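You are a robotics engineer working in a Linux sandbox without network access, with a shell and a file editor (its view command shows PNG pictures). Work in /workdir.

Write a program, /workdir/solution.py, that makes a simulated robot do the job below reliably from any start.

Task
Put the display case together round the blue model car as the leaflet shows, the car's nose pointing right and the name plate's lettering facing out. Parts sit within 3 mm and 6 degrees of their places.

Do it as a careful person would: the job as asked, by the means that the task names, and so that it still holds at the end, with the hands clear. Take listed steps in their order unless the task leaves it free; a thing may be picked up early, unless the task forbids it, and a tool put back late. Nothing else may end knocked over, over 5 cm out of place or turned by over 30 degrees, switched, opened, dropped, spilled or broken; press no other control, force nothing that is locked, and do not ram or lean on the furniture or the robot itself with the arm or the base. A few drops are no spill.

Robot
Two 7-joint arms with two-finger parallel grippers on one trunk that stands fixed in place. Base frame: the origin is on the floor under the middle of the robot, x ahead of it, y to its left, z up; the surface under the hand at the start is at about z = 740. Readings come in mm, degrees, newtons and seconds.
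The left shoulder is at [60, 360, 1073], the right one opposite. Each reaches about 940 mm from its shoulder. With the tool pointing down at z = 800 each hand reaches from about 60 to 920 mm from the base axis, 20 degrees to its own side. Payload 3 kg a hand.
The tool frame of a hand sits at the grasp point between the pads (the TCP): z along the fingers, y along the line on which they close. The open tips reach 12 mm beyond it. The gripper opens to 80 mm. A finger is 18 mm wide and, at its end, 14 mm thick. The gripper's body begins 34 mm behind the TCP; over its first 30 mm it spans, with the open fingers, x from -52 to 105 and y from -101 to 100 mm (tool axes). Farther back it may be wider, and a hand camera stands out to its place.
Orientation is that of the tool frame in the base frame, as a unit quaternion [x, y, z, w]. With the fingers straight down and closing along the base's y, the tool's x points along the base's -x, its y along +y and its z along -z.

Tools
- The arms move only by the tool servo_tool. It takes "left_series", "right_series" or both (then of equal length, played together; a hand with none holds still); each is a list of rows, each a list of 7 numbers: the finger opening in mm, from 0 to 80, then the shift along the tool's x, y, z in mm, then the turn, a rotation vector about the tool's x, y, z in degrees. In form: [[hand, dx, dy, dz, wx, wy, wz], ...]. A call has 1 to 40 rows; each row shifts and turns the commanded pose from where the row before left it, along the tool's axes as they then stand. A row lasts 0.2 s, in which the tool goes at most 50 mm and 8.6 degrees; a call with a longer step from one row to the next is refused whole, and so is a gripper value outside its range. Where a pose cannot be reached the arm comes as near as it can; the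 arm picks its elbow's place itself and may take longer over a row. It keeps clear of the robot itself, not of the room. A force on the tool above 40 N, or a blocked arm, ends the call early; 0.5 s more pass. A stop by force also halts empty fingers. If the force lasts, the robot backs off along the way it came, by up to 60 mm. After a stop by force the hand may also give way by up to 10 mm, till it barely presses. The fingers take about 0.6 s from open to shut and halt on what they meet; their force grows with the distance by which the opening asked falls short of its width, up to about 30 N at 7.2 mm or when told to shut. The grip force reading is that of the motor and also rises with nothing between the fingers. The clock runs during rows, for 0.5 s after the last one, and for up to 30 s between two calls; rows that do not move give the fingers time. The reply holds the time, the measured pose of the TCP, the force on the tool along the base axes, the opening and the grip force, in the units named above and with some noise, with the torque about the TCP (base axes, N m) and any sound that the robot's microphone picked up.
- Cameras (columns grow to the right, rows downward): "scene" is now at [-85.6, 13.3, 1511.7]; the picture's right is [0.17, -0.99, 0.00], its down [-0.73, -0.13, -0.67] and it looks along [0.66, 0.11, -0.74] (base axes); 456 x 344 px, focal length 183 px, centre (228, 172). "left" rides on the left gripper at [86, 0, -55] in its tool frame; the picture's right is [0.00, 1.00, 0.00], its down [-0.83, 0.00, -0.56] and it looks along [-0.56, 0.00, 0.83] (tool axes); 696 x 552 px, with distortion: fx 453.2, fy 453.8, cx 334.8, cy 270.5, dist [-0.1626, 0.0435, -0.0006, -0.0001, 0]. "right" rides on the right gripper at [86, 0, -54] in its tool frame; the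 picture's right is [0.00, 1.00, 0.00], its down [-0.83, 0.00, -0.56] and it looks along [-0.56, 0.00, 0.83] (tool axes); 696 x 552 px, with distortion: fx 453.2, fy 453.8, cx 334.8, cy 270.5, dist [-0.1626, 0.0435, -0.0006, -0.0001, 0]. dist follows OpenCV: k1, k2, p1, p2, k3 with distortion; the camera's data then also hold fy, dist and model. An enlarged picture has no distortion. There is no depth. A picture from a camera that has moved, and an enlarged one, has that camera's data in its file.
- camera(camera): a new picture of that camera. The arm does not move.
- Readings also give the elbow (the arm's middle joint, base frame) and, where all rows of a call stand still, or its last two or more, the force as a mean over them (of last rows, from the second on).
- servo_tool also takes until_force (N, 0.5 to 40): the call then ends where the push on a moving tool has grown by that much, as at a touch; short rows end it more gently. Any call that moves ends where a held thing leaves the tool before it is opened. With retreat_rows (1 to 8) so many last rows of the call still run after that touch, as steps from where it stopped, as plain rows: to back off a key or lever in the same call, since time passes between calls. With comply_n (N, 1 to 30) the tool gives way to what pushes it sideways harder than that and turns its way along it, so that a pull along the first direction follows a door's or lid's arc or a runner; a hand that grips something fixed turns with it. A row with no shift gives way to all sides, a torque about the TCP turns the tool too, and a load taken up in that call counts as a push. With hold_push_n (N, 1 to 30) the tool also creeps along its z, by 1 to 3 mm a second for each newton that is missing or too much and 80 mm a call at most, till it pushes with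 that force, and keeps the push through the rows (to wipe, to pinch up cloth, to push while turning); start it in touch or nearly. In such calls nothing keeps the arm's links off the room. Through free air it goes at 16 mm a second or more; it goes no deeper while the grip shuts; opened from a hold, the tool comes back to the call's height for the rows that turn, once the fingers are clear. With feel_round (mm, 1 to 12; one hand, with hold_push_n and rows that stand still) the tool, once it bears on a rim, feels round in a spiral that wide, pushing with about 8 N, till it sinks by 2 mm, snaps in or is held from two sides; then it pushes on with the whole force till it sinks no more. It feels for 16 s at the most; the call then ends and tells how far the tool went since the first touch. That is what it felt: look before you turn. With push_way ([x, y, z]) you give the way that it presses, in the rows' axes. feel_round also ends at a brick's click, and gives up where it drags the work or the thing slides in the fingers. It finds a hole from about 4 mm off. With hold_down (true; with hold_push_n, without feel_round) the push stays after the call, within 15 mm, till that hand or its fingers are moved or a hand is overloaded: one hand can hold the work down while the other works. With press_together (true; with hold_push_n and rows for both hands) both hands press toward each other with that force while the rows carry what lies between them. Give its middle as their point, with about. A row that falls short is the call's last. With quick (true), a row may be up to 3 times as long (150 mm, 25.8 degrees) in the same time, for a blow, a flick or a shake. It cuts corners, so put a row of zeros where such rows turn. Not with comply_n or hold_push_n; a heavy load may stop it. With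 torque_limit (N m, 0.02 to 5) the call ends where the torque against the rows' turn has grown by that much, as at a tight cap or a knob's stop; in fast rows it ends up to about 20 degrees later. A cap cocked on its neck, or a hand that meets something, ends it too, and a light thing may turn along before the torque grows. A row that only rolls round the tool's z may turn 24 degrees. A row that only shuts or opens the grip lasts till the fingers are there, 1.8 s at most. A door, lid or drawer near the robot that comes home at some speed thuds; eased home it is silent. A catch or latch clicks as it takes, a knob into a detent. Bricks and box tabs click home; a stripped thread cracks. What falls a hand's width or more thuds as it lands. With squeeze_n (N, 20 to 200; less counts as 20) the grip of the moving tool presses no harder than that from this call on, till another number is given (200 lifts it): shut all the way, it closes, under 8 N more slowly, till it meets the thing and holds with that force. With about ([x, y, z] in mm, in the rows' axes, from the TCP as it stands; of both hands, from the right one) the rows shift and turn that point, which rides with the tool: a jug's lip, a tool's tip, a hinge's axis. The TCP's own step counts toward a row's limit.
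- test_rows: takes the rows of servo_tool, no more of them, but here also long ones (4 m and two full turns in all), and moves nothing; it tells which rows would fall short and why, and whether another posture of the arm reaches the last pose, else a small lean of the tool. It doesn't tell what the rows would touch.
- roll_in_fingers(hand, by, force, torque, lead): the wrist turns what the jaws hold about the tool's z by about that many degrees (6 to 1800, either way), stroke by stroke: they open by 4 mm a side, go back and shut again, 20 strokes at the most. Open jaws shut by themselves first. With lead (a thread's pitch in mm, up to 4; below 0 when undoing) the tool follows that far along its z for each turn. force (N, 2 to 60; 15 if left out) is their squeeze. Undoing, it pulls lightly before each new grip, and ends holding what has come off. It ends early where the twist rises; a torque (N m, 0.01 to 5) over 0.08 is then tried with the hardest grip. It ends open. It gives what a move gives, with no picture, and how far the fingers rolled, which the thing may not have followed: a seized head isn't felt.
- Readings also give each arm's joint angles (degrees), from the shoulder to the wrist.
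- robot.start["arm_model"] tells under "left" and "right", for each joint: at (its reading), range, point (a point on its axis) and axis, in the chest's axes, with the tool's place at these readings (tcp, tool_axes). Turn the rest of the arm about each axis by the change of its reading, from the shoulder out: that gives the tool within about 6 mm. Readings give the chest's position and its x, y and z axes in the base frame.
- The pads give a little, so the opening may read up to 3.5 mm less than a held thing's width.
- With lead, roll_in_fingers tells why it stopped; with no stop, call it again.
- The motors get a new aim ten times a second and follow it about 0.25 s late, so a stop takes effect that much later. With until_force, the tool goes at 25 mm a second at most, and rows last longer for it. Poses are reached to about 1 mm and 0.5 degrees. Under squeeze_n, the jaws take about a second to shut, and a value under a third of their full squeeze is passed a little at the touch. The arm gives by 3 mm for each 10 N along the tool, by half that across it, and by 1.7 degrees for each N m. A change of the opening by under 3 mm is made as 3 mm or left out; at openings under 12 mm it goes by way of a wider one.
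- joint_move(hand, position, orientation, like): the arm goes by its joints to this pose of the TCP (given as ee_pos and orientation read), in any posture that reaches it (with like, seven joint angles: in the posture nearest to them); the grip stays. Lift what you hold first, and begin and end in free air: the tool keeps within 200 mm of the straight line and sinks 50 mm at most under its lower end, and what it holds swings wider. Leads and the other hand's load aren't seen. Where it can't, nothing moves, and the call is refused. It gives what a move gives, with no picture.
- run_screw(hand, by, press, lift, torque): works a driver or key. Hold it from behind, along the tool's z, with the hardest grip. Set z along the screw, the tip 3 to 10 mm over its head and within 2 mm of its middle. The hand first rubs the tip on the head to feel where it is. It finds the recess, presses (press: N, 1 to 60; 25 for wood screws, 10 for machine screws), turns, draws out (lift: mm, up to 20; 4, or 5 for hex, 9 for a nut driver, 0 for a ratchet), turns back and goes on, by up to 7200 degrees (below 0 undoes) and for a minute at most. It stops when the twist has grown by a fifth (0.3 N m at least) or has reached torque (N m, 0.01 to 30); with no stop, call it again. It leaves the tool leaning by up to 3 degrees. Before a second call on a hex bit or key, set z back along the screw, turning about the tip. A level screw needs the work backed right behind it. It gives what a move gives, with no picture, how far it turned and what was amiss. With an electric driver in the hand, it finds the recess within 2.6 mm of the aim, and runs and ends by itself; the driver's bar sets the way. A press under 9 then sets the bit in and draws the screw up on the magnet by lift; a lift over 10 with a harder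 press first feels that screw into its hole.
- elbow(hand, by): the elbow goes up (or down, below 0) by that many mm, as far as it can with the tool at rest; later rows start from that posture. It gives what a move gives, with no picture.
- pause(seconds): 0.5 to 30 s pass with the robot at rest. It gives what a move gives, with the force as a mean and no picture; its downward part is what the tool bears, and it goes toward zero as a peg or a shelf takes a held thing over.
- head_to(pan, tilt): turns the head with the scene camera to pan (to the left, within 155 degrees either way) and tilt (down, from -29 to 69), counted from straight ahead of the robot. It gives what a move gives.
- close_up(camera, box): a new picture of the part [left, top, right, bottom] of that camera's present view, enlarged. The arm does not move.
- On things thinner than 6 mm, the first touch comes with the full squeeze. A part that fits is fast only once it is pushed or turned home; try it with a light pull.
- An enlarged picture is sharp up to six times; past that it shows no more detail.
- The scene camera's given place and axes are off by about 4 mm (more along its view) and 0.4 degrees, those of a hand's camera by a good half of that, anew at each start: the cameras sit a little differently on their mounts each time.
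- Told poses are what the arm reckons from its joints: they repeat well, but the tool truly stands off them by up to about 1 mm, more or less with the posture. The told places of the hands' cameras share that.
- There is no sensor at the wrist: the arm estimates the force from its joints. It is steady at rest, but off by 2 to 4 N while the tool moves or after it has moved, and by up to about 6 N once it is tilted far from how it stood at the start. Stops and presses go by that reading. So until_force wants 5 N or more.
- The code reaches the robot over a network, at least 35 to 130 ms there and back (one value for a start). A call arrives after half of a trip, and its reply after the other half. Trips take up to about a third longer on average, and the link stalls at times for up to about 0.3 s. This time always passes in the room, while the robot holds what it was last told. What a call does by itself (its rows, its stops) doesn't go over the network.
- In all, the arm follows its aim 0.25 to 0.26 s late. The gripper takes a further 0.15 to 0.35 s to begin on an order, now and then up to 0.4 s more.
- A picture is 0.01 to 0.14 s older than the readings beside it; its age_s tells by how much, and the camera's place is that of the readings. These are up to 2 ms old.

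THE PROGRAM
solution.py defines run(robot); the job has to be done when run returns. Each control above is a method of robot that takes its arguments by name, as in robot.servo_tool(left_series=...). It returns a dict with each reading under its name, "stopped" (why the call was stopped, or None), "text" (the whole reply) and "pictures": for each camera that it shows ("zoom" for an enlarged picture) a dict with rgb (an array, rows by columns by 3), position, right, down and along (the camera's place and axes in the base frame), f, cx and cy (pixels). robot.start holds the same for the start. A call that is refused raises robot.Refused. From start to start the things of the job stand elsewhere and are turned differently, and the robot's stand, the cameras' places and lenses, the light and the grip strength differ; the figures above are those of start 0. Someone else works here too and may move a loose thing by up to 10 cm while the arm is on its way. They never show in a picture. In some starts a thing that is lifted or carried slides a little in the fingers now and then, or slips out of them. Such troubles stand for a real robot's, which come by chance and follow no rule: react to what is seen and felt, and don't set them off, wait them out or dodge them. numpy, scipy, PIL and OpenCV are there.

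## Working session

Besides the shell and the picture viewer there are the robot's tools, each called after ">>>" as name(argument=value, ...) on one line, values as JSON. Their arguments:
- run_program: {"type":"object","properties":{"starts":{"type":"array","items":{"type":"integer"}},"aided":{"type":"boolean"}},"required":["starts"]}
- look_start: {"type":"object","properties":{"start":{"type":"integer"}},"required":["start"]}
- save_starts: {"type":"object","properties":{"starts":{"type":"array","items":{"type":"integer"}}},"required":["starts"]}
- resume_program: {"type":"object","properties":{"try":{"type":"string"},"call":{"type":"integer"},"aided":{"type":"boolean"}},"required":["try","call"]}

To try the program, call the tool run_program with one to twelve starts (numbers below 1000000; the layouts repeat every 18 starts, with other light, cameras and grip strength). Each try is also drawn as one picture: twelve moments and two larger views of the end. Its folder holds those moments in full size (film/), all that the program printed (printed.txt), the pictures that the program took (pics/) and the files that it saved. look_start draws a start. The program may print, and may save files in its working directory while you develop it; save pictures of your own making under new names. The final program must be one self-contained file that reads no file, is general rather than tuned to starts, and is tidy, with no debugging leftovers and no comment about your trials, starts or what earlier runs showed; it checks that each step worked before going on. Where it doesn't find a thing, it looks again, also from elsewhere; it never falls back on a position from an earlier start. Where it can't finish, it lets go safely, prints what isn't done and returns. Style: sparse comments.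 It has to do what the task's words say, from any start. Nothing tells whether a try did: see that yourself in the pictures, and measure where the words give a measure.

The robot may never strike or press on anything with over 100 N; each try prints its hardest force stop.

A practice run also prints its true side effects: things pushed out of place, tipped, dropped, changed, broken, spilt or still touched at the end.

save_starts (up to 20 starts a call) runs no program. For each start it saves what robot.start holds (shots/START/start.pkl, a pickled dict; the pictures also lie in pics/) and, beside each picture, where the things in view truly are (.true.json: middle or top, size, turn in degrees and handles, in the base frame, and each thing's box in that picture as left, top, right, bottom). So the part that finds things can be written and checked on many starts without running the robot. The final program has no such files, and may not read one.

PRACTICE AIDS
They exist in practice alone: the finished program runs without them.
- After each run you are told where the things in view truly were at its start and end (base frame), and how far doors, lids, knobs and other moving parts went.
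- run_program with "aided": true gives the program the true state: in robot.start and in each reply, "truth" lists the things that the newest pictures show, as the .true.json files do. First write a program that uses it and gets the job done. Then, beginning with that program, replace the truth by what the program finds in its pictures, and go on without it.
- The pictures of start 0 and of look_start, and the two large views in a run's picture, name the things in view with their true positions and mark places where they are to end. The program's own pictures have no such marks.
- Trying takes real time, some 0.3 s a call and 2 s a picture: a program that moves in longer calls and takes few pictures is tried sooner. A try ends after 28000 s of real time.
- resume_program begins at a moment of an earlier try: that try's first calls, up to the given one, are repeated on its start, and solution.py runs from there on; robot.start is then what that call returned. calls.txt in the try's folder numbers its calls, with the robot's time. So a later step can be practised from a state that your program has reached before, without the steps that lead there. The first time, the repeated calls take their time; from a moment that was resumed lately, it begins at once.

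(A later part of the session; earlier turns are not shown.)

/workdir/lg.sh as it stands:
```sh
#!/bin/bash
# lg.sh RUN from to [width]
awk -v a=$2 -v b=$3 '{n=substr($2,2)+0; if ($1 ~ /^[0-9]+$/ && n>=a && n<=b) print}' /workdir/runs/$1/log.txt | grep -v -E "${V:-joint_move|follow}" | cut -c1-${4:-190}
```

```bash
cd /workdir; cat src/g_build.py
```

```text
# ---------------------------------------------------------------- handling

Hold = collections.namedtuple("Hold", "cost arm grip place")
COST = operator.itemgetter(0)
BEND_LIMIT = -27.0
SPOTS = grid((-160, -60, 0, 60), np.arange(-480, 481, 40), (0,))


class Builder(Scout):
    def effort(self, arm, part, place, grip):
        """How awkward it is for the arm to have this grip on the part at that place."""
        at = place @ grip.pose
        way = [at, at @ pose(z=-25), at @ pose(z=-55), raised(at, part.entry + 30)]
        if (at[2, 2] > 0.05 or grip.skew * place[2, 1] > 0.3 or not all(self.allowed(arm, m) for m in way)
                or arm.strain(at_height(at, self.kit[2, 3] + 130)) > 0.99):
            return np.inf
        # Only from in front of the lettering does the camera see the studs under the name plate.
        if part.shape is PLATE and self.misfit(part.at(place)) < 1 and (grip.pose @ arm.camera)[1, 3] > -60:
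            return np.inf
        room = np.inf
        for m in way:
            room = min(room, self.room(arm, m, grip.opening, part))
            if room < 0.5:
                return np.inf
        bend = arm.bend(at) if at[2, 2] > -0.99 else 0
        return np.inf if bend < BEND_LIMIT else (12 * max(0, max(map(arm.strain, way)) - 0.85) + 4 / (room + 1)
                                                 + abs(arm.wind(at) - 45 * arm.side) / 400 + max(0, -10 - bend) / 10)

    def site(self, part, place, holding=True):
        """For an arm and the number of a grip, the easiest hold on the part at that place."""
        @functools.lru_cache(None)
        def hold(arm, number):
            grip = part.shape.grips[number]
            if holding:
                grip = grip._replace(pose=grip.pose @ pose(roll=grip.skew), skew=0)
            return min((Hold(self.effort(arm, part, place @ turn, grip), arm, grip, place @ turn)
                        for turn in part.shape.turns), key=COST)
        return hold

    def link(self, part, start, end):
        """The cheapest hold at the start that also serves at the end, or None."""
        best, least = None, np.inf
        for (number, grip), arm in itertools.product(enumerate(part.shape.grips), self.arms):
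            if grip.cost < least and grip.cost + start(arm, number).cost < least:
                cost = grip.cost + start(arm, number).cost + end(arm, number).cost
                if cost < least:
                    best, least = start(arm, number), cost
        return best

    def exchange(self, part, arm, grip, ends):
        """The other hand's best hold on the part in this hand, with the part's place in this tool's frame."""
        best = Hold(np.inf, arm.other, None, None)
        giver = [arm.body(np.eye(4), width) for width in (grip.width, grip.opening)]
        for (number, other), turn in itertools.product(enumerate(part.shape.grips), part.shape.turns):
            place = inv(grip.pose) @ turn
            at = place @ other.pose
            if other.cost < min(2.5, best.cost) and not other.skew and -0.8 < at[2, 2] < 0.3:
                taker = [arm.body(at @ pose(z=-back), other.opening + 14) for back in (0, 30, 60)]
                gap = min(a.gap(b) for a in taker for b in giver)
                if gap > 5:
                    onward = min(end(arm.other, number).cost + 5 * i for i, end in enumerate(ends))
                    cost = other.cost + onward + 30 / gap + abs(at[2, 2])
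                    best = min(best, Hold(cost, arm.other, other, place), key=COST)
        return best

    def spots(self, part):
        """Free places on the bench for setting the part down, the near and well turned first."""
        goal, found = self.goal(part), []
        if part.shape in RACKED:
            yield self.kit @ part.home
        rests = part.shape.rests + [pose(roll=roll) for roll in (17, -17, 110, -110)]
        for rest in rests if part.shape is PLATE else rests[:1]:
            for (x, y, _), yaw in itertools.product(SPOTS, range(0, 360, 30)):
                place = self.kit @ pose(x, y, 0, yaw) @ rest
                trace = max(np.trace((place @ t)[:3, :3].T @ goal[:3, :3]) for t in part.shape.turns[:4])
                turn = np.degrees(np.arccos(np.clip((trace - 1) / 2, -1, 1)))
                found.append((np.linalg.norm(place[:2, 3] - part.pose[:2, 3]) + 2 * turn, place))
        for _, place in sorted(found, key=COST)[:5000]:
            rim = apply(place, part.shape.corners)
            rim += 8 * unit((rim - place[:3, 3]) * (1, 1, 0))
            floor = self.floor(rim)
            place = raised(place, floor[0] - part.at(place).heights()[0])
            lifted = part.at(raised(place, 3))
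            if (np.ptp(floor) == 0 and floor[0] < self.kit[2, 3] and apply(inv(self.kit), rim)[:, 0].min() > -205
                    and self.plinth.gap(lifted) > 25 and all(lifted.gap(thing) > 18 for thing in self.obstacles(part))):
                yield place

    def stopover(self, part, reachable, onward):
        """A spot in reach from which the part can go on, at once or by a second one; else a new spot, or None."""
        def good(spot):
            return onward(self.settled(part, spot))

        fresh = []
        for spot in itertools.islice(filter(reachable, self.spots(part)), 200):
            if good(spot):
                return spot
            if not any(within(spot, place, 70, 50) for place in part.tried + [part.pose] + fresh):
                fresh.append(spot)
        if not fresh:
            return None
        seconds = [self.site(part, spot) for spot in itertools.islice(filter(good, self.spots(part)), 0, 150, 3)]
        for spot in fresh:
            start = self.site(part, self.settled(part, spot), False)
            if any(self.link(part, start, second) for second in seconds):
                return spot
        return fresh[0]

    def ends(self, part):
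        return [self.site(part, self.goal(part)), self.site(part, self.kit @ part.home)]

    def plan(self, part, goal, onward):
        """A hold on the part that serves at the goal, else for a hand-over or at a spot from which it can go on."""
        start = self.site(part, part.pose, False)
        hold = goal is not None and self.link(part, start, self.site(part, goal))
        if hold:
            return hold, goal
        if not self.link(part, start, start):
            return None
        if goal is not None and part.shape in RACKED:
            ends = self.ends(part)
            hold = self.link(part, start, lambda arm, number: self.exchange(part, arm, part.shape.grips[number], ends))
            if hold:
                return hold, goal
        spot = self.stopover(part, lambda spot: self.link(part, start, self.site(part, spot)), onward)
        return None if spot is None else (self.link(part, start, self.site(part, spot)), spot)

    def make_sure(self, arm, target):
        if not arm.reaches([target]):
            self.barred.append((arm, target))
            raise Trouble(f"the {arm.name} hand cannot reach far enough")

    def seize(self, part, hold, play, tilt):
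        """Takes the hand in from behind the grip, looking twice on the way, and shuts it.

        Returns the part's pose in the tool's frame.
        """
        arm, grip, place, views = hold.arm, hold.grip, hold.place, []
        model = part.at(place) if arm.other.load else part.model(place)
        sure = part.shape.sure - 0.04 * min(part.doubts, 2)
        for back, sigma in ((24, (play, play, play / 2 + 0.7, tilt, tilt, play / 2)),
                            (0, (1, 1, 1, min(tilt, 1.5), min(tilt, 1.5), 1))):
            views.append(self.look(arm) if views else self.anchored(arm))
            fit = locate(model.at(place), views, sigma, pose(*place[:3, 3]), slack=0.3)
            log("pick", part.name, arm.name, fit.count, fit.matches, fit.x[:6])  #D
            if fit.matches[-1] >= sure and within(fit.pose, hold.place, 5 + play, 7 + tilt):
                place = fit.pose
            elif model.shape is part.shape:
                self.go(arm, arm.aim @ pose(z=-40))
                raise Trouble(f"the {part.name} is not where it was")
            arm.grip = min(80, grip.opening + 14 * bool(back))
            target = place @ grip.pose @ pose(z=-back)
            if back:
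                self.make_sure(arm, place @ grip.pose)
                self.go(arm, target, step=15)
        near = target @ pose(z=-20)
        if self.go(arm, near, near, near, target @ pose(z=grip.sink), step=2 if grip.sink else 4, until_force=8):
            log("touch", untwist(inv(target) @ arm.pose))  #D
            if apply(inv(target), arm.pose[:3, 3])[2] < (-6 if part.shape is CAR else -4):
                self.go(arm, arm.aim @ pose(z=-50), step=15)
                for other in self.parts:
                    if other.shape in (CAR, LID, PLATE) and not other.seated and other is not arm.other.load:
                        other.lose()
                raise Trouble(f"the fingers met something at the {part.name}")
            self.go(arm, raised(arm.pose, -1 if grip.sink else 0.7))
        if grip.skew:
            # One finger stands the leaning pane up about its lower edge.
            foot = apply(inv(grip.pose), (grip.pose[0, 3], 0, -part.shape.boxes[0, 5]))
            target = target @ pose(*foot - apply(pose(roll=-grip.skew), foot))
            self.go(arm, target, step=3, until_force=10)
        arm.jaws(grip.width - 9 if grip.sink else 0)
        log("grip", arm.width, untwist(inv(target) @ arm.pose))  #D
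        if abs(arm.width + 0.7 - grip.width) > (1.6 if grip.width < 6 else 4.5):
            self.let_go(arm, grip.opening)
            raise Trouble(f"the grip on the {part.name} failed")
        x, _, z = apply(inv(target), arm.pose[:3, 3])
        return inv(grip.pose @ pose(x, 0, z, roll=grip.skew))

    @staticmethod
    def take(part, hold, held):
        arm = hold.arm
        arm.load, arm.held, arm.hold, arm.hold_width = part, held, hold.grip._replace(skew=0), arm.width
        part.seated = False

    def pick(self, part, hold, destination):
        arm, grip = hold.arm, hold.grip
        log("plan", part.name, arm.name, hold.cost, grip.cost, arm.split(hold.place @ grip.pose), untwist(inv(grip.pose) @ DOWN))  #D
        part.pose, arm.grip = hold.place, 80.0
        racked = abs(part.pose[2, 2]) > 0.99 and part.gap(self.holders) < -2
        pictures = self.overlook(arm, part.pose, destination)
        self.travel(arm, part.pose @ grip.pose @ pose(45 * (racked and part.shape is LONG_PANE), 0, -60))
        level = abs(part.pose[2, :3]).max() > 0.9999
        try:
            self.take(part, hold, self.seize(part, hold, 1.5 if racked else 3, 0.3 if level else 1.5))
        except Trouble:
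            self.barred += [(arm, part.pose @ grip.pose)] * (grip.cost > 1.5)
            part.doubts += 1
            part.lose()
            raise
        part.tried.append(hold.place)
        part.before, part.doubts = pictures, int(part.shape in RACKED and not racked)
        if self.go(arm, raised(arm.aim, 30 + part.entry * (self.misfit(part) < 8)), step=5, until_force=22):
            self.go(arm, at_height(arm.aim, (hold.place @ grip.pose)[2, 3]), step=3, until_force=20)
            self.barred.append((arm, hold.place @ grip.pose))
            self.let_go(arm, grip.opening)
            part.lose()
            raise Trouble(f"the {part.name} is caught")

    def meetings(self, arm, at):
        """Places in the air for this tool, with the other at the given pose in its frame; the easiest first."""
        z, y = -unit(at[:3, 2] + (0, 0, 1)), arm.side * unit(at[:3, 2] - (0, 0, 1))
        frame = pose(*at[:3, 3] / 2)
        frame[:3, :3] = np.transpose([np.cross(y, z), y, z])
        options = []
        for x, yaw, pitch, roll in itertools.product((440, 520, 600), (0, -30, 30), (0, -20, 20), (0, -20, 20)):
            place = pose(x, 0, self.kit[2, 3] + 200, yaw, pitch, roll) @ inv(frame)
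            pairs = (arm, place), (arm.other, place @ at), (arm.other, place @ at @ pose(z=-120))
            if all(self.allowed(a, m) and m[2, 2] < -0.2 for a, m in pairs) and self.room(arm, place) > 30:
                strain, bend = max(a.strain(m) for a, m in pairs), min(a.bend(m) for a, m in pairs)
                options.append((strain + max(0, 45 - bend) / 100 + (abs(yaw) + abs(pitch) + abs(roll)) / 300, place))
        return [place for _, place in sorted(options, key=COST)]

    def hand_over(self, arm, hold):
        """Passes the held part to the other hand in the air."""
        part, taker, at = arm.load, hold.arm, hold.place @ hold.grip.pose
        self.park(taker)
        for place in self.meetings(arm, at)[:8]:
            self.travel(arm, place)
            way = [place @ at @ pose(z=-back) for back in (120, 60, 0)]
            log("meeting", arm.name, arm.split(place), taker.split(way[-1]), arm.joints, taker.body(way[-1]).gap(arm.body()))  #D
            taker.grip = hold.grip.opening + 14
            if taker.reaches(self.route(taker, way[0]) + way[1:]):
                break
            self.barred.append((arm, place))
        else:
            raise Trouble(f"the hands could not meet to pass the {part.name}")
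        self.anchored(arm)
        self.travel(taker, way[0])
        self.go(taker, way[1], step=15)
        try:
            held = self.seize(part, hold._replace(place=arm.pose @ hold.place), 4, 3)
        except Trouble:
            self.barred.append((arm, place))
            self.go(taker, way[0], step=15)
            raise
        arm.load = None
        self.take(part, hold, held)
        self.let_go(arm, arm.hold.opening)
        self.go(arm, arm.aim @ pose(z=-60))
        self.park(arm)

    def escape(self, part, feasible):
        """The shortest way for the part to slide to where a grip fits, or None.

        It is a list of motions, each with the part's pose after it; the first steps have to be feasible.
        """
        others = self.obstacles(part)
        tight = np.minimum([part.gap(thing) for thing in others], 0) - 2
        moves = [(x, y, 0) for x in (-1, 0, 1) for y in (-1, 0, 1) if x or y] + [(0, 0, 1), (0, 0, -1)]
        queue, seen, tested = [(0.0, (0, 0, 0), 0, np.inf, [])], set(), [part.pose]
        while queue and len(seen) < 8000:
            cost, cell, _, ground, way = heapq.heappop(queue)
            if cell in seen:
                continue
            seen.add(cell)
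            motion = pose(*part.pose[:3, 3] + np.multiply(cell, (12, 12, 0)), 15 * cell[2]) @ pose(*-part.pose[:3, 3])
            end = part.at(self.settled(part, motion @ part.pose))
            floor, x = self.floor(end.points()), apply(inv(self.kit), end.points())[:, 0]
            free = min(end.at(raised(end.pose, 4)).gap(thing) for thing in others)
            if free > 1 and floor.max() <= ground and end.pose[2, 3] < part.pose[2, 3] + 6:
                ground = floor.max()
            else:
                end.pose = motion @ part.pose
                if ground < np.inf or np.any([end.gap(thing) for thing in others] < tight):
< truncated lines 276-339 >
...orce)  #D
        self.go(arm, raised(arm.aim, 50), step=15)
        arm.jaws(80)
        part.pose = end
        part.lose()

    def let_go(self, arm, opening):
        arm.load = None
        arm.jaws(opening)
        self.go(arm, arm.aim @ pose(z=-50), step=15)

    def views_of_load(self, arm, helper):
        part, views = arm.load, [self.anchored(arm)]
        if helper:
            ends = apply(part.pose, np.outer((-1, 1), (part.shape.boxes[0, 3], 0, 0))) - (0, 0, 45)
            views.append(self.anchored(helper, ends if part.shape in PANES else ()))
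            views += views[1].details
        return views

    def in_hand(self, arm, views, pushed=False):
        """Fits the held part as it was gripped and as it may have swung or, unless pushed from below, sunk since."""
        part, fall = arm.load, -arm.pose[2, :3] * (1, 0, 1)
        pads = Thing(Shape([box(8, 45, (-4, 11))]), np.eye(4))
        sway, along = (0.3, 1 + bool(part.doubts) + (part.misses > 1)) if arm.hold.width < 6 else (1, 1.2)
        doubt = views[0].doubt
        if part.shape in PANES and doubt.max() < 2:
            doubt = np.minimum(doubt, 0.5 / (abs(part.pose[:3, 1]) + 0.01))

        def fitted(sunk, swung, slack):
            def held(x):
                return twist(np.r_[x[:3] + (sunk + x[9]) * fall, x[3:6]]) @ pose(pitch=swung) @ arm.held

            def vary(x):
                place = arm.pose @ held(x)
                return [inv(view.pose) @ shifted(place, x[6:9] * (view is not views[0])) for view in views]

            sigma = np.r_[along, 0.5, 1.2, sway, slack, sway, doubt, 2 * slack]
            fit = Fit([(views[0], part)], vary, sigma, 10)
            fit = Fit([(view, part) for view in views], vary, sigma, 10, fit) if views[1:] else fit
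            fit.held, fit.score = held(fit.x), fit.match - 0.03 * bool(sunk or swung) - (abs(sunk) + abs(swung)) / 1000
            fit.score -= max(0, part.at(fit.held).gap(pads) + 1) / 5
            return fit

        def best(fit, sinks, swings, slack):
            fits = [fitted(sunk, swung, slack) for sunk in sinks for swung in swings]
            return max([fit] + fits, key=operator.attrgetter("score"))

        if pushed:
            return best(fitted(0, 0, 1), (0,), (3, -3, 6, -6, 9, -9, 13, -13), 1)
        fit = best(fitted(0, 0, 1), (-4, 4, 8, 12, 16, 20), (0,), 1.5)
        if fit.least < 0.6 or part.doubts or part.shape is PLATE:
            fit = best(fit, (0, 7, 14), (7, -7, 14, -14, 21, -21, 28, -28), 2)
        return fit

    def inspect(self, arm, helper):
        """Measures how the part sits in the fingers and tells whether that is as it was thought."""
        part, fit = arm.load, self.in_hand(arm, self.views_of_load(arm, helper))
        change = max(apart(fit.held, arm.held))
        log("inspect", part.name, fit.count, fit.matches, untwist(fit.held @ inv(arm.held)), fit.x[6:9], "SLID" if change > 2.5 else "")  #D
        if fit.match < 0.45 or change > 2.5 and not helper and not part.doubts:
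            part.doubts += 1
            return False
        arm.correct(pose(*fit.x[6:9]))
        arm.held = fit.held
        part.pose = arm.pose @ arm.held
        return change < 2.5

    def observer(self, arm):
        """Brings the other hand to where its camera sees the held part, if there is room for it."""
        try:
            return self.visit(arm.load.points(), max(230, 2.4 * arm.load.shape.radius), [arm.other], part=arm.load)
        except Trouble as trouble:
            print(trouble)
            return None

    def way_in(self, arm, place):
        """The best of the like-looking turns of the held part at that place, or None if the hand cannot get there."""
        part, grip = arm.load, arm.hold._replace(pose=inv(arm.held))
        cost, place = min(((self.effort(arm, part, place @ turn, grip), place @ turn) for turn in part.shape.turns),
                          key=COST)
        return place if cost < np.inf else None

    def deliver(self, arm, goal, onward):
        """Takes the held part to the goal, else to a spot from which it can go on, else to any spot."""
        if goal is not None and self.way_in(arm, goal) is not None:
            return self.put(arm, self.way_in(arm, goal), True)
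        if goal is not None and arm.load.shape in RACKED:
            home, grip = self.way_in(arm, self.kit @ arm.load.home), arm.hold._replace(pose=inv(arm.held))
            hold = self.exchange(arm.load, arm, grip, self.ends(arm.load))
            if hold.grip and (home is None or grip.cost > 2.5):
                return self.hand_over(arm, hold)
        spot = self.stopover(arm.load, lambda spot: self.way_in(arm, spot) is not None, onward)
        return self.lower(arm) if spot is None else self.put(arm, self.way_in(arm, spot), False)

    def line_up(self, arm, place):
        """Takes the held part to a place close by, and again while the joints lag behind."""
        part = arm.load
        for _ in range(7):
            self.go(arm, place @ inv(arm.held), step=5, turn=3, until_force=10)
            off = apply(part.pose, part.shape.corners) - apply(place, part.shape.corners)
            log("hover", np.abs(off).max(0))  #D
            if abs(off[:, :2]).max() < (0.6 if part.shape in RACKED else 0.9) or off[:, 2].min() > 3:
                return

    def splay(self, pane, views):
        """How far the tops of the two posts beside the pane have gone apart."""
        feet, tops = [], []
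        for post in sorted((part for part in self.parts if part.seated and part.shape is POST), key=pane.gap)[:2]:
            feet.append(post.pose[:3, 3] - (0, 0, 30))
            fit = locate(post, views, (0.3, 0.3, 0.2, 2, 2, 0.5), pose(*feet[-1]), slack=0.01)
            tops.append(apply(fit.pose @ inv(post.pose), feet[-1] + (0, 0, 73)))
        return np.linalg.norm(np.diff(tops, axis=0)) - np.linalg.norm(np.diff(feet, axis=0))

    def insert(self, arm, place, entry, helper, final):
        """Lowers the held part into its seat and tells whether it has come to bear there."""
        def down(height, force):
            return self.go(arm, raised(place, height) @ inv(arm.held), step=3, until_force=force)

        part = arm.load
        if part.shape in PANES and helper:
            # An end that misses its slot turns the pane in the fingers or tilts the post, with no force to be felt.
            down(entry - 12, 8)
            views = self.views_of_load(arm, helper)
            fit = self.in_hand(arm, views, pushed=True)
            log("entered", part.name, part.pose[2, 3] - place[2, 3], fit.matches, untwist(fit.held @ inv(arm.held)), self.splay(part, views[1:]))  #D
            if (apart(fit.held, arm.held)[1] > 1.6 and fit.match > 0.45 or part.pose[2, 3] > place[2, 3] + entry - 6
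                    or final and self.splay(part, views[1:]) > 2.2):
                return False
        touched = down(-7 if final else -20, 8)
        for force in (14, 20):
            if final and touched and part.shape not in PANES and 2 < part.pose[2, 3] - place[2, 3] < entry - 1.5:
                log("again", force, untwist(inv(place) @ part.pose), arm.force)  #D
                touched = down(-10, force)
        log("down", touched, part.pose[2, 3] - place[2, 3], untwist(inv(place) @ part.pose), arm.force)  #D
        return touched and part.pose[2, 3] - place[2, 3] < (3 if final else 6)

    def put(self, arm, place, final):
        part, helper = arm.load, None
        entry = part.entry if final else 18 if part.shape in RACKED else 4
        self.travel(arm, raised(place, entry + 30) @ inv(arm.held))
        self.make_sure(arm, place @ inv(arm.held))
        for height in (30, 14, 14, 14):
            if not helper and (part.doubts or final and (part.shape is not POST or arm.hold.cost > 0.6)):
                helper = part.shape is not PLATE and self.observer(arm)
            steady = self.inspect(arm, helper)
            if steady and (height < 30 or part.shape is not POST):
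                break
            self.go(arm, raised(place, entry + 14) @ inv(arm.held), step=5, turn=3, until_force=10)
        if not steady and (part.misses or part.shape in RACKED and arm.hold.cost > 1.4):
            print(f"the {part.name} does not sit in the fingers as thought")
            return self.lower(arm)
        aim = shifted(place, apply(pose(yaw=137 * part.misses), (1.1 * (part.misses > 1), 0, 0)))
        self.line_up(arm, raised(aim, entry + 5))
        if not self.insert(arm, aim, entry, helper, final):
            part.doubts += 1
            part.misses += 1
            self.go(arm, raised(arm.aim, place[2, 3] + entry + 30 - part.pose[2, 3]), step=8)
            raise Trouble(f"the {part.name} did not go home")
        self.let_go(arm, arm.hold.opening)
        arm.jaws(80)
        part.pose = place if final or part.shape in RACKED else self.settled(part, place)
        part.doubts = part.misses = 0
        self.check(part, arm)

    def check(self, part, arm=None):
        """Sees whether a part stands where it was put; where in doubt, also from elsewhere."""
        views, part.shaken = [], False
        while len(views) < 3:
            if views or not arm:
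                arm = self.visit(part.points(), max(190, 2 * part.shape.radius), unlike=views, part=part)
            views.append(self.anchored(arm))
            fit = locate(part, views[-2:], (2, 2, 1.5, 1.5, 1.5, 1.5), pose(*part.pose[:3, 3]))
            log("check", fit.count, fit.match, fit.x[:6], self.misfit(part.at(fit.pose)))  #D
            if fit.count > 20 and fit.match > 0.45 and max(np.divide(apart(fit.pose, part.pose), (1, 2))) < 2.2:
                part.seated = part.seated or self.misfit(part) < 1
                part.pose = part.pose if part.seated else fit.pose
                return
        part.lose()

    def bring(self, part, ready=None, patient=False):
        """Gets the part into its place or, if ready is given, to any spot that passes that test.

        If patient, it is left lying where no grip fits.
        """
        troubles, self.barred = collections.Counter(), []
        for _ in range(40):
            goal, onward = None if ready or part.misses > 4 else self.goal(part), ready or self.handy(part, self.parts)
            try:
                arm = next((arm for arm in self.arms if arm.load is part), None)
                if part.pose is None:
                    self.find(part)
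                    part.seated = self.misfit(part) < 2.5
                elif arm and part.misses > 6:
                    self.lower(arm)
                elif arm:
                    self.deliver(arm, goal, onward)
                elif part.shaken:
                    self.check(part)
                elif ready(part.pose) if ready else part.seated:
                    return
                else:
                    plan = self.plan(part, goal, onward)
                    if plan:
                        self.pick(part, *plan)
                    elif patient:
                        return
                    else:
                        self.nudge(part)
            except Trouble as trouble:
                print(trouble)
                troubles[str(trouble)] += 1
                if max(troubles.values()) > 11:
                    break
        raise Failure(f"the {part.name} could not be brought to its place")

    def handy(self, part, others):
        """A test whether a hand can take the part from some place to its goal, with the other parts as given."""
        cell = copy.copy(self)
        cell.parts = others
        goal = cell.site(part, self.goal(part))
        return lambda place: cell.link(part, goal, cell.site(part, place, False))

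    def assemble(self):
        self.survey()
        for part in self.parts:
            self.bring(part, lambda place: True)
        *case, plate = self.parts
        self.bring(plate, self.handy(plate, [part.at(self.goal(part)) for part in case]))
        while left := [part for part in self.parts if part.shaken or not part.seated]:
            twins = [part for part in left if part.shape is left[0].shape]
            for patient, part in itertools.product((True, False), twins):
                self.bring(part, patient=patient)

    def withdraw(self):
        """Sets down whatever is still held and takes the hands away."""
        for arm in sorted(self.arms, key=lambda arm: not arm.load):
            for attempt in range(7):
                try:
                    if arm.load and attempt < 4:
                        self.deliver(arm, None, lambda spot: True)
                    elif arm.load:
                        self.lower(arm)
                    self.park(arm)
                    break
                except (Trouble, Failure) as reason:
                    print(reason)

    def lower(self, arm):
        """Lowers the held part, however it hangs, onto a clear piece of the bench and lets go."""
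        def merit(place):
            room = min(mover.gap(thing) for mover in self.movers(arm, place, 80) for thing in others)
            return self.allowed(arm, place), min(room, 40) - apart(place, arm.aim)[0] / 100

        part, others = arm.load, self.obstacles(arm.load)
        spots = apply(self.kit, SPOTS[SPOTS[:, 0] > BOARD_BOX[0] - BOARD_BOX[3]])
        spots[:, 2] = self.floor(spots) + part.pose[2, 3] - part.heights()[0]
        place = max((shifted(arm.aim, spot - part.pose[:3, 3]) for spot in spots), key=merit)
        self.travel(arm, raised(place, 50))
        self.go(arm, raised(place, -30), step=4, until_force=8)
        self.let_go(arm, arm.hold.opening)
        part.misses = 0
        part.lose()


def kit_parts():
    """The parts in the order of the leaflet."""
    posts = [Part("corner post", POST, pose(x, y, 25.5), 18, pose(158, home, 21.5))
             for x, y, home in ((64, 110, 90), (-44, 110, 40), (64, -110, -60), (-44, -110, -10))]
    car = Part("car", CAR, pose(10, -0.6, 24, -90), 7, pose(40, -340))
    long_panes = [Part("long pane", LONG_PANE, pose(x, 0, 34, 90), 69, pose(33, y, 12))
                  for x, y in ((64, -175), (-44, -215))]
    short_panes = [Part("short pane", SHORT_PANE, pose(10, y, 34), 69, pose(145, home, 12))
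                   for y, home in ((-110, 145), (110, 185))]
    lid = Part("lid", LID, pose(10, 0, 77.5, 90), 9, pose(30, 330))
    plate = Part("name plate", PLATE, pose(-68, 0, 9, -90), 8, pose(-30, 190))
    return posts + [car] + long_panes + short_panes + [lid, plate]


def run(robot):
    builder = Builder(robot, kit_parts())
    try:
        builder.assemble()
    except Exception as reason:
        print("Stopped:", reason)
        log("TRACE", __import__("traceback").format_exc()[-600:])  #D
    if builder.kit is not None:
        builder.withdraw()
    left = [part.name for part in builder.parts if not part.seated]
    print("Not done: " + ", ".join(left) if left else "The display case is complete.")
```

```bash
cd /workdir; cat sh.py; RAW=1 python sh.py 054_start74 0.9 2 43 44 45 46; ls runs/054_start74/ runs/054_start74/film; grep -n "" runs/054_start74/calls.txt | sed -n 150,200p | cut -c1-160
```

```text
from lib import *
# sh.py run scale cols n n n ...   (overlay of the world model after anchoring; env RAW=1: none)
run,sc,cols=sys.argv[1],float(sys.argv[2]),int(sys.argv[3]); ims=[]
for n in sys.argv[4:]:
    c,arm=replay(run,int(n)); c.track_plinth=lambda *a:0; v=c.anchored(arm) if not os.environ.get('RAW') else c.look(arm)
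    if arm.load: arm.load.pose=arm.pose@arm.held
    im=draw(v,[] if os.environ.get('RAW') else [c.plinth]+[p for p in c.parts if p.pose is not None],sc,gain=1.2)
    ims.append(label(im,n))
save('/workdir/tmp/m.png',ims,cols,False)
runs/054_start74/:
calls.txt
end.pkl
film
film.png
log.txt
pics
printed.txt
solution.py
v001.pkl
v002.pkl
v003.pkl
v004.pkl
v005.pkl
v006.pkl
v007.pkl
v008.pkl
v009.pkl
v010.pkl
v011.pkl
v012.pkl
v013.pkl
v014.pkl
v015.pkl
v016.pkl
v017.pkl
v018.pkl
v019.pkl
v020.pkl
v021.pkl
v022.pkl
v023.pkl
v024.pkl
v025.pkl
v026.pkl
v027.pkl
v028.pkl
v029.pkl
v030.pkl
v031.pkl
v032.pkl
v033.pkl
v034.pkl
v035.pkl
v036.pkl
v037.pkl
v038.pkl
v039.pkl
v040.pkl
v041.pkl
v042.pkl
v043.pkl
v044.pkl
v045.pkl
v046.pkl
v047.pkl
v048.pkl
v049.pkl
v050.pkl
v051.pkl
v052.pkl
v053.pkl
v054.pkl
v055.pkl
v056.pkl
v057.pkl
v058.pkl
v059.pkl
v060.pkl
v061.pkl
v062.pkl
v063.pkl
v064.pkl
v065.pkl
v066.pkl
v067.pkl
v068.pkl
v069.pkl
v070.pkl
v071.pkl
v072.pkl
v073.pkl
v074.pkl
v075.pkl
v076.pkl
v077.pkl
v078.pkl
v079.pkl
v080.pkl
v081.pkl
v082.pkl
v083.pkl
v084.pkl
v085.pkl
v086.pkl
v087.pkl
v088.pkl
v089.pkl
v090.pkl
v091.pkl
v092.pkl
v093.pkl
v094.pkl
v095.pkl
v096.pkl
v097.pkl
v098.pkl
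v099.pkl
v100.pkl

runs/054_start74/film:
00_0s.png
01_25s.png
02_54s.png
03_84s.png
04_112s.png
05_142s.png
06_193s.png
07_240s.png
08_302s.png
09_374s.png
10_463s.png
11_530s.png
150:150 206.0 s servo_tool
151:151 207.8 s servo_tool
152:152 208.1 s test_rows
153:153 210.7 s servo_tool
154:154 210.9 s test_rows
155:155 211.1 s test_rows
156:156 211.2 s test_rows
157:157 215.3 s servo_tool
158:158 215.4 s camera
159:159 215.7 s camera
160:160 218.9 s servo_tool
161:161 219.1 s camera
162:162 219.3 s camera
163:163 222.1 s servo_tool
164:164 224.5 s servo_tool
165:165 226.2 s servo_tool
166:166 227.8 s servo_tool
167:167 230.0 s servo_tool
168:168 230.2 s test_rows
169:169 231.0 s servo_tool
170:170 231.2 s test_rows
171:171 231.3 s test_rows
172:172 231.5 s test_rows
173:173 232.3 s servo_tool
174:174 232.5 s camera
175:175 232.7 s camera
176:176 236.0 s servo_tool
177:177 236.2 s camera
178:178 236.4 s camera
179:179 236.8 s test_rows
180:180 238.0 s servo_tool
181:181 238.2 s test_rows
182:182 238.3 s test_rows
183:183 238.5 s test_rows
184:184 239.4 s servo_tool
185:185 239.7 s camera
186:186 239.9 s camera
187:187 243.5 s servo_tool
188:188 243.7 s camera
189:189 243.9 s camera
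190:190 246.6 s servo_tool
191:191 246.8 s camera
192:192 247.0 s camera
193:193 249.9 s servo_tool
194:194 250.1 s camera
195:195 250.3 s camera
196:196 253.2 s servo_tool
197:197 253.6 s test_rows
198:198 257.7 s servo_tool
199:199 257.8 s test_rows
200:200 263.6 s servo_tool
```

View /workdir/tmp/m.png

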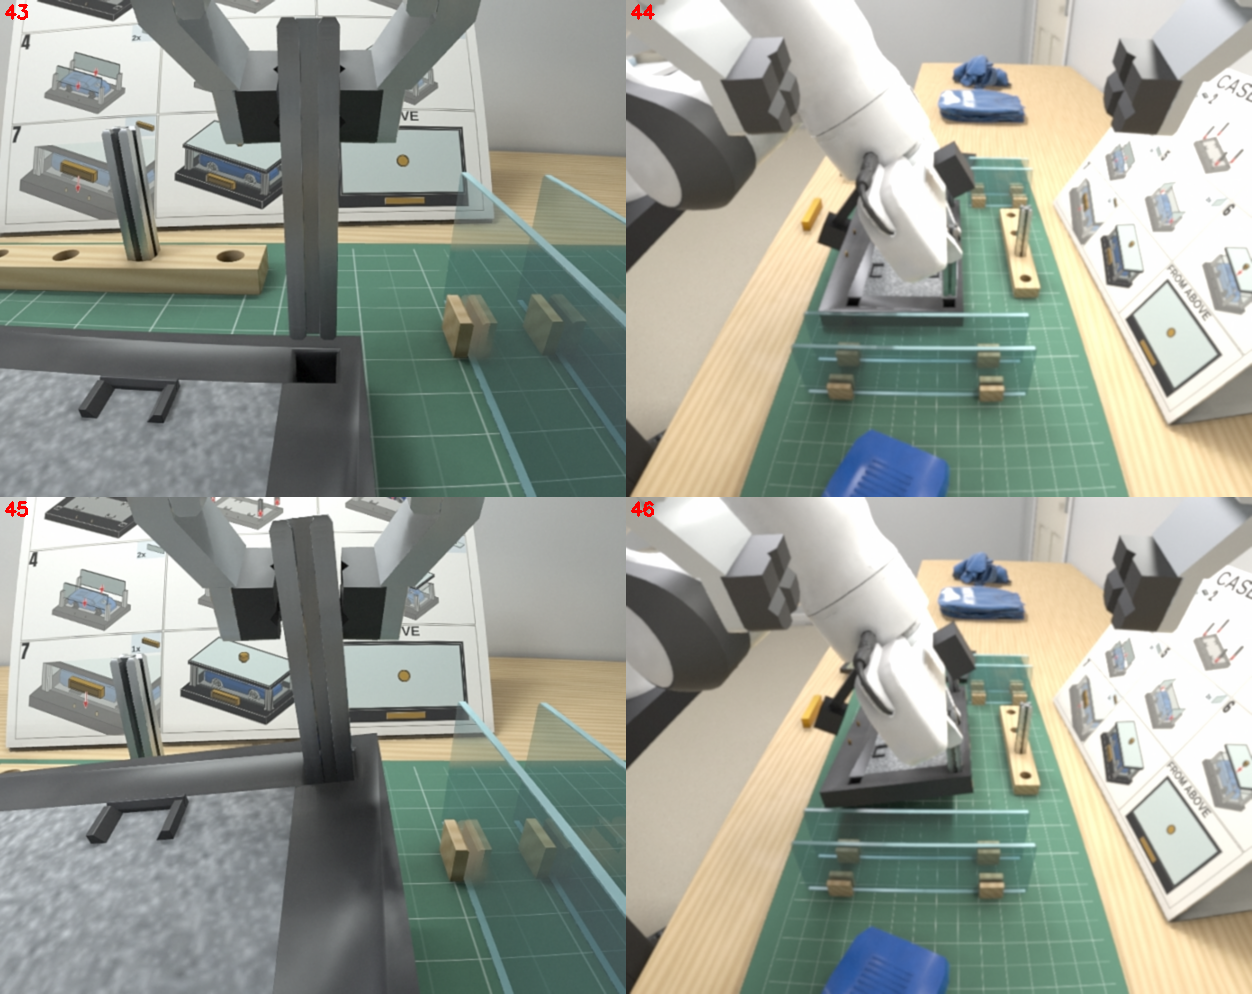

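```bash
cd /workdir; cat src/e_cell.py
```

```text
# ---------------------------------------------------------------- the work place


class Part(Thing):
    """goal and home are in the kit frame; entry is how far it sinks into its seat."""

    def __init__(self, name, shape, goal, entry, home):
        super().__init__(shape, None)
        self.name, self.goal, self.entry, self.home = name, goal, entry, home
        self.seated, self.shaken, self.doubts, self.misses = False, False, 0, 0
        self.last, self.tried, self.before = None, [], []

    def lose(self):
        self.last, self.pose, self.seated = self.last if self.pose is None else self.pose, None, False


class Cell:
    """What is known of the bench, and safe ways for the hands over it."""

    def __init__(self, robot, parts):
        self.robot, self.parts = robot, parts
        self.arms = left, right = Arm(robot, "left"), Arm(robot, "right")
        left.other, right.other = right, left
        self.kit = self.solid = self.bench = self.plinth = self.studs = self.holders = self.leaflet = None
        self.fixed, self.barred, self.bumps = [], [], 0

    def lay_out(self, kit):
        self.kit = kit
        self.solid = self.bench, self.plinth, self.studs = Thing(BENCH, kit), Thing(PLINTH, kit), Thing(STUDS, kit)
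        self.holders, self.leaflet = Thing(HOLDERS, kit), Thing(LEAFLET, kit @ pose(223, 0, TABLE, pitch=LEAFLET_SLANT))
        self.fixed = [*self.solid, self.holders, Thing(ROOM, kit), self.leaflet]

    def goal(self, part):
        return self.plinth.pose @ part.goal

    def floor(self, points):
        level = np.array(points) * (1, 1, 0) + (0, 0, self.kit[2, 3] + BOARD)
        over = [thing.covers(level, (0, 0, 1)) for thing in (self.plinth, self.bench)]
        return self.kit[2, 3] + np.select(over, (0, BOARD), TABLE)

    def settled(self, part, place):
        """How the part would lie level on the bench under that place."""
        level = part.at(shifted(next(part.shape.levelled(place), pose()), place[:3, 3]))
        return raised(level.pose, self.floor(level.points()).max() - level.heights()[0])

    def things(self, *without):
        return self.fixed + [part for part in self.parts if part.pose is not None and part not in without]

    def obstacles(self, part):
        return [thing for thing in self.things(part) if thing is not self.bench]

    @staticmethod
    def movers(arm, place, width):
        return [arm.body(place, width)] + ([arm.load.at(place @ arm.held)] if arm.load else [])

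    def room(self, arm, place, width=None, without=None):
        """Least clearance of the hand, and of what it carries, at that place."""
        movers = self.movers(arm, place, width)[:1 if without else 2]
        things = self.things(arm.load, without) + [arm.other.body()] * bool(arm.other.load)
        return min(mover.gap(thing) for mover in movers for thing in things)

    @staticmethod
    def spacing(arm, place, other_place):
        """How far apart the two arms are, seen from above."""
        mine, theirs = (np.linspace(a.shoulder, a.wrist(m), 15)[:, :2]
                        for a, m in ((arm, place), (arm.other, other_place)))
        return np.linalg.norm(mine[:, None] - theirs, axis=2).min()

    def crowded(self, arm, place, gap):
        return self.spacing(arm, place, arm.other.pose) < gap or arm.body(place).gap(arm.other.body()) < 35

    def allowed(self, arm, place):
        return arm.strain(place) < 0.97 and self.spacing(arm, place, self.parking(arm.other)) > 225 and not any(
            a is arm and within(place, m, 40, 10) for a, m in self.barred)

    def go(self, arm, *targets, **options):
        """Moves and tells whether the hand touched something on the way."""
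        stopped = arm.move(*targets, **options)
        for hand in self.arms:
            if hand.load and (stopped and "left the tool" in stopped or hand.width < max(hand.hold_width - 6, 1)):
                part, hand.load, hand.grip = hand.load, None, 80.0
                part.lose()
                raise Trouble(f"the {part.name} slipped from the fingers")
        if stopped and "until_force" not in options:
            raise self.bump(f"the {arm.name} arm was stopped: {stopped}")
        return bool(stopped)

    def bump(self, reason):
        self.bumps += 1
        return Trouble(reason) if self.bumps < 5 else Failure(reason)

    def shaft(self, arm, place, width):
        """The place, or one beside it from which the way straight up is clearer."""
        def tightness(foot):
            way = arm.line(place, foot, 12, 10) + arm.line(foot, raised(foot, 130), 12, 10)
            return sum(max(0, 10 - self.room(arm, m, width)) ** 2 for m in way)

        feet = [place]
        if tightness(place):
            feet += [shifted(place, apply(pose(yaw=yaw), (25, 0, 0))) for yaw in range(0, 360, 45)]
        return min(feet, key=tightness)

    def route(self, arm, target):
        """The lowest way to the target that keeps clear of everything, also of what may have moved or slid."""
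        start, width = arm.aim, None if arm.load else max(arm.width, arm.grip)

        def clear(way, need):
            return all(self.room(arm, m, width) > need for a, b in chain(way) for m in arm.line(a, b, 20, 10))

        def aloft(a, b, margin):
            lowest = min(mover.heights()[0] for m in (a, b) for mover in self.movers(arm, m, width))
            return lowest > self.kit[2, 3] + 35 and clear([a, b], margin)

        margins = (35, 20, 8) if arm.load else (20, 8)
        if max(apart(start, target)) < 15 or aloft(start, target, margins[0]):
            return [target]
        leave, enter = self.shaft(arm, start, width), self.shaft(arm, target, width)
        low, high = sorted((start[2, 3], target[2, 3]))
        for margin, z in itertools.product(margins, np.r_[high:high + 300:20, high - 20:low:-20]):
            up, over = at_height(leave, z), at_height(enter, z)
            if max(arm.strain(up), arm.strain(over)) < max(0.99, arm.strain(start) + 0.01) and aloft(up, over, margin):
                snug = min(1, self.room(arm, start, width) - 1)
                if clear([start, leave, up], snug) and clear([over, enter, target], 0):
                    return [b for a, b in chain([start, leave, up, over, enter, target]) if max(apart(a, b)) > 0.01]
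        self.barred.append((arm, target))
        raise Trouble(f"no clear way for the {arm.name} hand")

    def travel(self, arm, target):
        """Goes to the target; where the arm's posture does not let it, by way of its parking place."""
        arm.correct(inv(arm.offset))
        for _ in range(2):
            targets, other = self.route(arm, target), arm.other
            if not other.load and any(self.crowded(arm, m, 300) for m in arm.way(targets, 50, 30)):
                self.park(other)
            if self.follow(arm, targets) and within(arm.pose, target, 6, 3):
                return
            log("PRINT short", arm.name, arm.split(arm.aim), arm.split(target), arm.joints)  #D
            self.park(arm)
        self.barred.append((arm, target))
        raise Trouble(f"the {arm.name} arm fell short")

    def follow(self, arm, targets):
        """Goes there with the elbow turned so that it keeps off the wall and does not drift."""
        links, way = arm.links, arm.way(targets, 40, 10)

        def rate(swing):
            postures = np.array(list(itertools.accumulate(way, links.toward, initial=(swing or [arm.joints])[-1])))
            near = self.kit[1, 3] + WALL + ELBOW_ROOM - min(links.state(q)[2][1] for q in [*swing, *postures[1:]])
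            wound = np.maximum(abs(postures - links.middle) - links.span + 8, 0).max(0).sum()
            return max(near, 0) + min(wound, 30) / 3 + max(abs(postures[-1, 2]) - 30, 0) / 3 + len(swing), near, swing

        cost, near, swing = rate([])
        if cost > 5:
            swings = [links.swing(arm.joints, sign) for sign in (1, -1)]
            options = [rate(swing[:n]) for swing in swings for n in (1, 2, 3, 4, 6, 8) if n <= len(swing)]
            _, near, swing = min([(cost, near, [])] + options, key=lambda option: option[0])
        if swing or near > 0: log("follow", arm.name, len(way), near, cost, len(swing), arm.joints)  #D
        if swing and (near < 15 or len(way) < 4):
            for joints in swing[::-2][::-1]:
                arm.take_posture(joints, arm.aim)
            near = rate([])[1]
        # With the wrist bent backwards the arm swings its elbow unforeseeably, so it goes step by step.
        if near > 15 and len(way) > 3 or arm.joints[5] < 0 and len(way) > 1:
            stages = targets if targets[1:] else [way[(len(way) - 1) // 2]] + targets
            return all(self.follow(arm, [m]) for m in stages)
        if near > 25 or not arm.reaches(targets):
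            return False
        self.go(arm, *targets)
        return True

    def parking(self, arm):
        return tool(430, self.kit[1, 3] + 20 + 410 * arm.side, self.kit[2, 3] + 250)

    def park(self, arm):
        place = self.parking(arm)
        try:
            way = apart(arm.aim, place)[0] > 20 and self.route(arm, place)
        except Trouble:
            way = None
        if way is None or way and not self.follow(arm, way):
            foot = self.shaft(arm, arm.aim, None)
            self.go(arm, foot, at_height(foot, place[2, 3]), step=5, until_force=20)
            arm.take_posture(arm.easy, place)

    def look(self, arm, box=None):
        if box is None:
            view = View(arm.call("camera", camera=arm.name)["pictures"][arm.name], arm.mount)
        else:
            view = View(arm.call("close_up", camera=arm.name, box=box)["pictures"]["zoom"], arm.mount)
        view.pose, view.white = arm.offset @ view.pose, arm.white
        view.hands, view.blockers = [a.body() for a in self.arms], [self.plinth, self.holders] + self.parts
        keep(self, arm, view)  #D
        return view

    def anchored(self, arm, details=()):
        """A look, enlarged at the given points, that also sets the arm's reckoning right by plinth and posts."""
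        view = self.look(arm)
        for pixel in map(view.pixels, details):
            if view.inside(pixel, 30):
                corner = np.clip(pixel - view.size / 9, 0, view.size * 7 / 9)
                view.details.append(self.look(arm, np.r_[corner, corner + view.size * 2 / 9].astype(int).tolist()))
        marks = [self.plinth] + [part for part in self.parts if part.seated and part.shape is POST]
        marks += [self.studs] * bool(arm.load and arm.load.shape is PLATE)
        pivot = pose(*view.ground([view.centre], self.kit[2, 3])[0])
        sights = list(itertools.product([view] + view.details, marks))
        chains = [(inv(seen.pose) @ pivot, inv(pivot) @ mark.pose) for seen, mark in sights]
        fitted = functools.partial(Fit, sights, lambda x: [near @ twist(x) @ rest for near, rest in chains])
        fit, view.doubt = fitted((1.8, 1.8, 1.5, 0.25, 0.25, 0.4), 15), np.full(3, 2.0)
        log("anchor", arm.name, fit.count, fit.match, fit.x, fit.spread[:3])  #D
        if fit.count > 150 and fit.match < 0.4:
            wide = fitted((10, 10, 1.5, 0.1, 0.1, 3), 80)
            log("track", wide.match, wide.x)  #D
            if wide.match > max(0.5, fit.match + 0.2) and np.abs(wide.x[[0, 1, 5]] * (1, 1, 2)).max() > 4:
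                for thing in [self.plinth, self.studs] + [part for part in self.parts if part.seated]:
                    thing.pose = pivot @ pose(*wide.x[:2], 0, wide.x[5]) @ inv(pivot) @ thing.pose
                for part in self.parts:
                    part.shaken = part.seated
                raise self.bump("the plinth has moved")
        if fit.count > 25 and fit.match > 0.37:
            view.doubt = 2 * fit.spread[:3] + 0.2
            shift = pivot @ inv(twist(fit.x)) @ inv(pivot)
            for seen in [view] + view.details:
                seen.pose = shift @ seen.pose
            arm.correct(shift)
        return view

    def visit(self, points, distance, arms=None, unlike=(), part=None):
        """Takes a hand to where it sees the points of the part well, from another side than the given views."""
        middle, options = points.mean(0), []
        _, sizes, axes = np.linalg.svd((points - middle)[:, :2], full_matrices=False)
        others = unit(np.reshape([view.pose[:2, 2] for view in unlike], (-1, 2)))
        blockers = [self.plinth] + [thing for thing in self.parts if thing.pose is not None and thing is not part]
        for arm, yaw, lean, far in itertools.product(arms or self.arms, range(0, 360, 30), (0, 20), (1, 1.35, 1.8)):
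            place = pose(*middle, yaw, -lean) @ tool(86 - 0.56 * far * distance, 0, 0.83 * far * distance - 55)
            if not self.allowed(arm, place) or arm.other.load and self.crowded(arm, place, 240):
                continue
            eye = copy.copy(arm.eye)
            eye.pose, eye.blockers = place @ arm.camera, blockers
            eye.hands = [arm.body(place)] + [arm.other.body()] * bool(arm.other.load)
            seen, way = eye.shows(points).mean(), unit(eye.pose[:2, 2])
            score = (seen - 0.4 * (far - 1) - lean / 400 + 0.4 * (1 - sizes[1] / sizes[0]) * abs(way @ axes[1])
                     - sum(0.3 * max(0, alike) ** 2 + 0.5 * (alike > 0.8) for alike in others @ way)
                     - max(0, arm.strain(place) - 0.8) - apart(arm.aim, place)[0] / 3000
                     - abs(arm.split(place)[6] - arm.split(arm.aim)[6]) / 1500)
            options += [(score, arm, place)] * bool(seen > 0.25)
        for _, arm, place in sorted(options, key=lambda option: -option[0]):
            if self.room(arm, place) > 30 and (not arm.other.load or arm.reaches(self.route(arm, place))):
                self.travel(arm, place)
                return arm
        raise Trouble("no place to look from")
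```

```bash
cd /workdir; ./lg.sh 054_start76 10 18 230 | head -40; cat runs/054_start76/printed.txt | head -20; grep -n "7[0-9]\.[0-9] s\|8[0-9]\.[0-9] s" runs/054_start76/calls.txt | head -30 | cut -c1-200
```

```text
  51 #10 anchor left 338 0.85 [-0.8 0.21 -0.59 0.05 0.17 -0.16] [0.35 0.53 0.64]
  55 #11 anchor left 220 0.88 [-0.76 0.68 -0.18 0.09 -0.1 0.02] [0.33 0.24 0.62]
  61 #12 anchor left 130 0.86 [ 0.32 -0.31 -0.13 0.05 0.14 -0.11] [0.4 0.5 0.7]
  61 #12 pick name plate left 85 [0.92] [-0.38 0.18 0.42 0.02 0. 0.07]
  62 #13 pick name plate left 171 [0.91 0.94] [ 0.01 -0.22 -0.07 0.05 0.02 0.04]
  66 #13 grip 11.30 [-0.14 -0.08 -0.68 -0.11 0.18 0.11]
  73 #14 anchor left 45 0.92 [-0.87 -0.41 -0.59 0.05 0.11 -0.11] [1.23 1.31 0.8 ]
  73 #14 inspect name plate 76 [0.8] [-0.28 -0.49 1.2 0.11 -0.09 -0.1 ] [0. 0. 0.] 
  75 #14 hover [0.61 0.73 0.18]
  76 #14 !! servo_tool left stopped in row 5 (left hand): the force on the tool passed its limit at 40 N (the readings are from after the stop); the commanded pose is now the measured one [] [546.94 165.71 765.22] [ 29.3 30.2 -6.3
  76 #14 down True 0.24 [-0.17 0.59 0.24 0.01 0.18 0.22] [-0.7 -0.6 1.5]
  81 #15 anchor left 72 0.96 [ 0.47 -0.19 0.26 0.01 -0.03 0.02] [0.6 0.7 0.61]
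  81 #15 check 87 0.88 [ 0.75 0.41 0.73 0.23 0.36 -0.71] 201.73
  81 #15 plan corner post left 1.60 0.27 [763.99 55.68 819.6 -8. -0.01 -0. -89.93] [ 3.76 0. 26.74 0. 8. 0. ]
  85 #16 anchor left 301 0.80 [-0.31 -0.39 -0.64 0.21 0.03 -0.1 ] [0.18 0.31 0.51]
  88 #17 anchor left 207 0.75 [ 0.18 -0.19 0.07 0.12 -0.08 -0.12] [0.2 0.21 0.5 ]
  91 #18 anchor left 186 0.82 [ 0.34 0.74 0.35 -0.05 0.04 -0.06] [0.15 0.51 0.71]
the car slipped from the fingers
The display case is complete.
48:48 72.6 s servo_tool
49:49 72.7 s test_rows
50:50 72.8 s camera
51:51 74.8 s servo_tool
52:52 76.3 s servo_tool
53:53 77.7 s servo_tool
54:54 79.5 s servo_tool
55:55 81.0 s servo_tool
56:56 81.1 s camera
57:57 81.6 s test_rows
58:58 84.8 s servo_tool
59:59 84.9 s camera
60:60 85.0 s test_rows
61:61 87.8 s servo_tool
62:62 87.9 s camera
63:63 88.2 s test_rows
127:127 171.4 s servo_tool
128:128 171.5 s camera
129:129 171.7 s test_rows
130:130 174.4 s servo_tool
131:131 174.5 s camera
132:132 174.7 s test_rows
133:133 177.5 s servo_tool
134:134 177.6 s camera
135:135 177.7 s test_rows
136:136 183.0 s servo_tool
137:137 183.1 s camera
138:138 183.2 s test_rows
139:139 184.8 s servo_tool
140:140 184.9 s camera
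```

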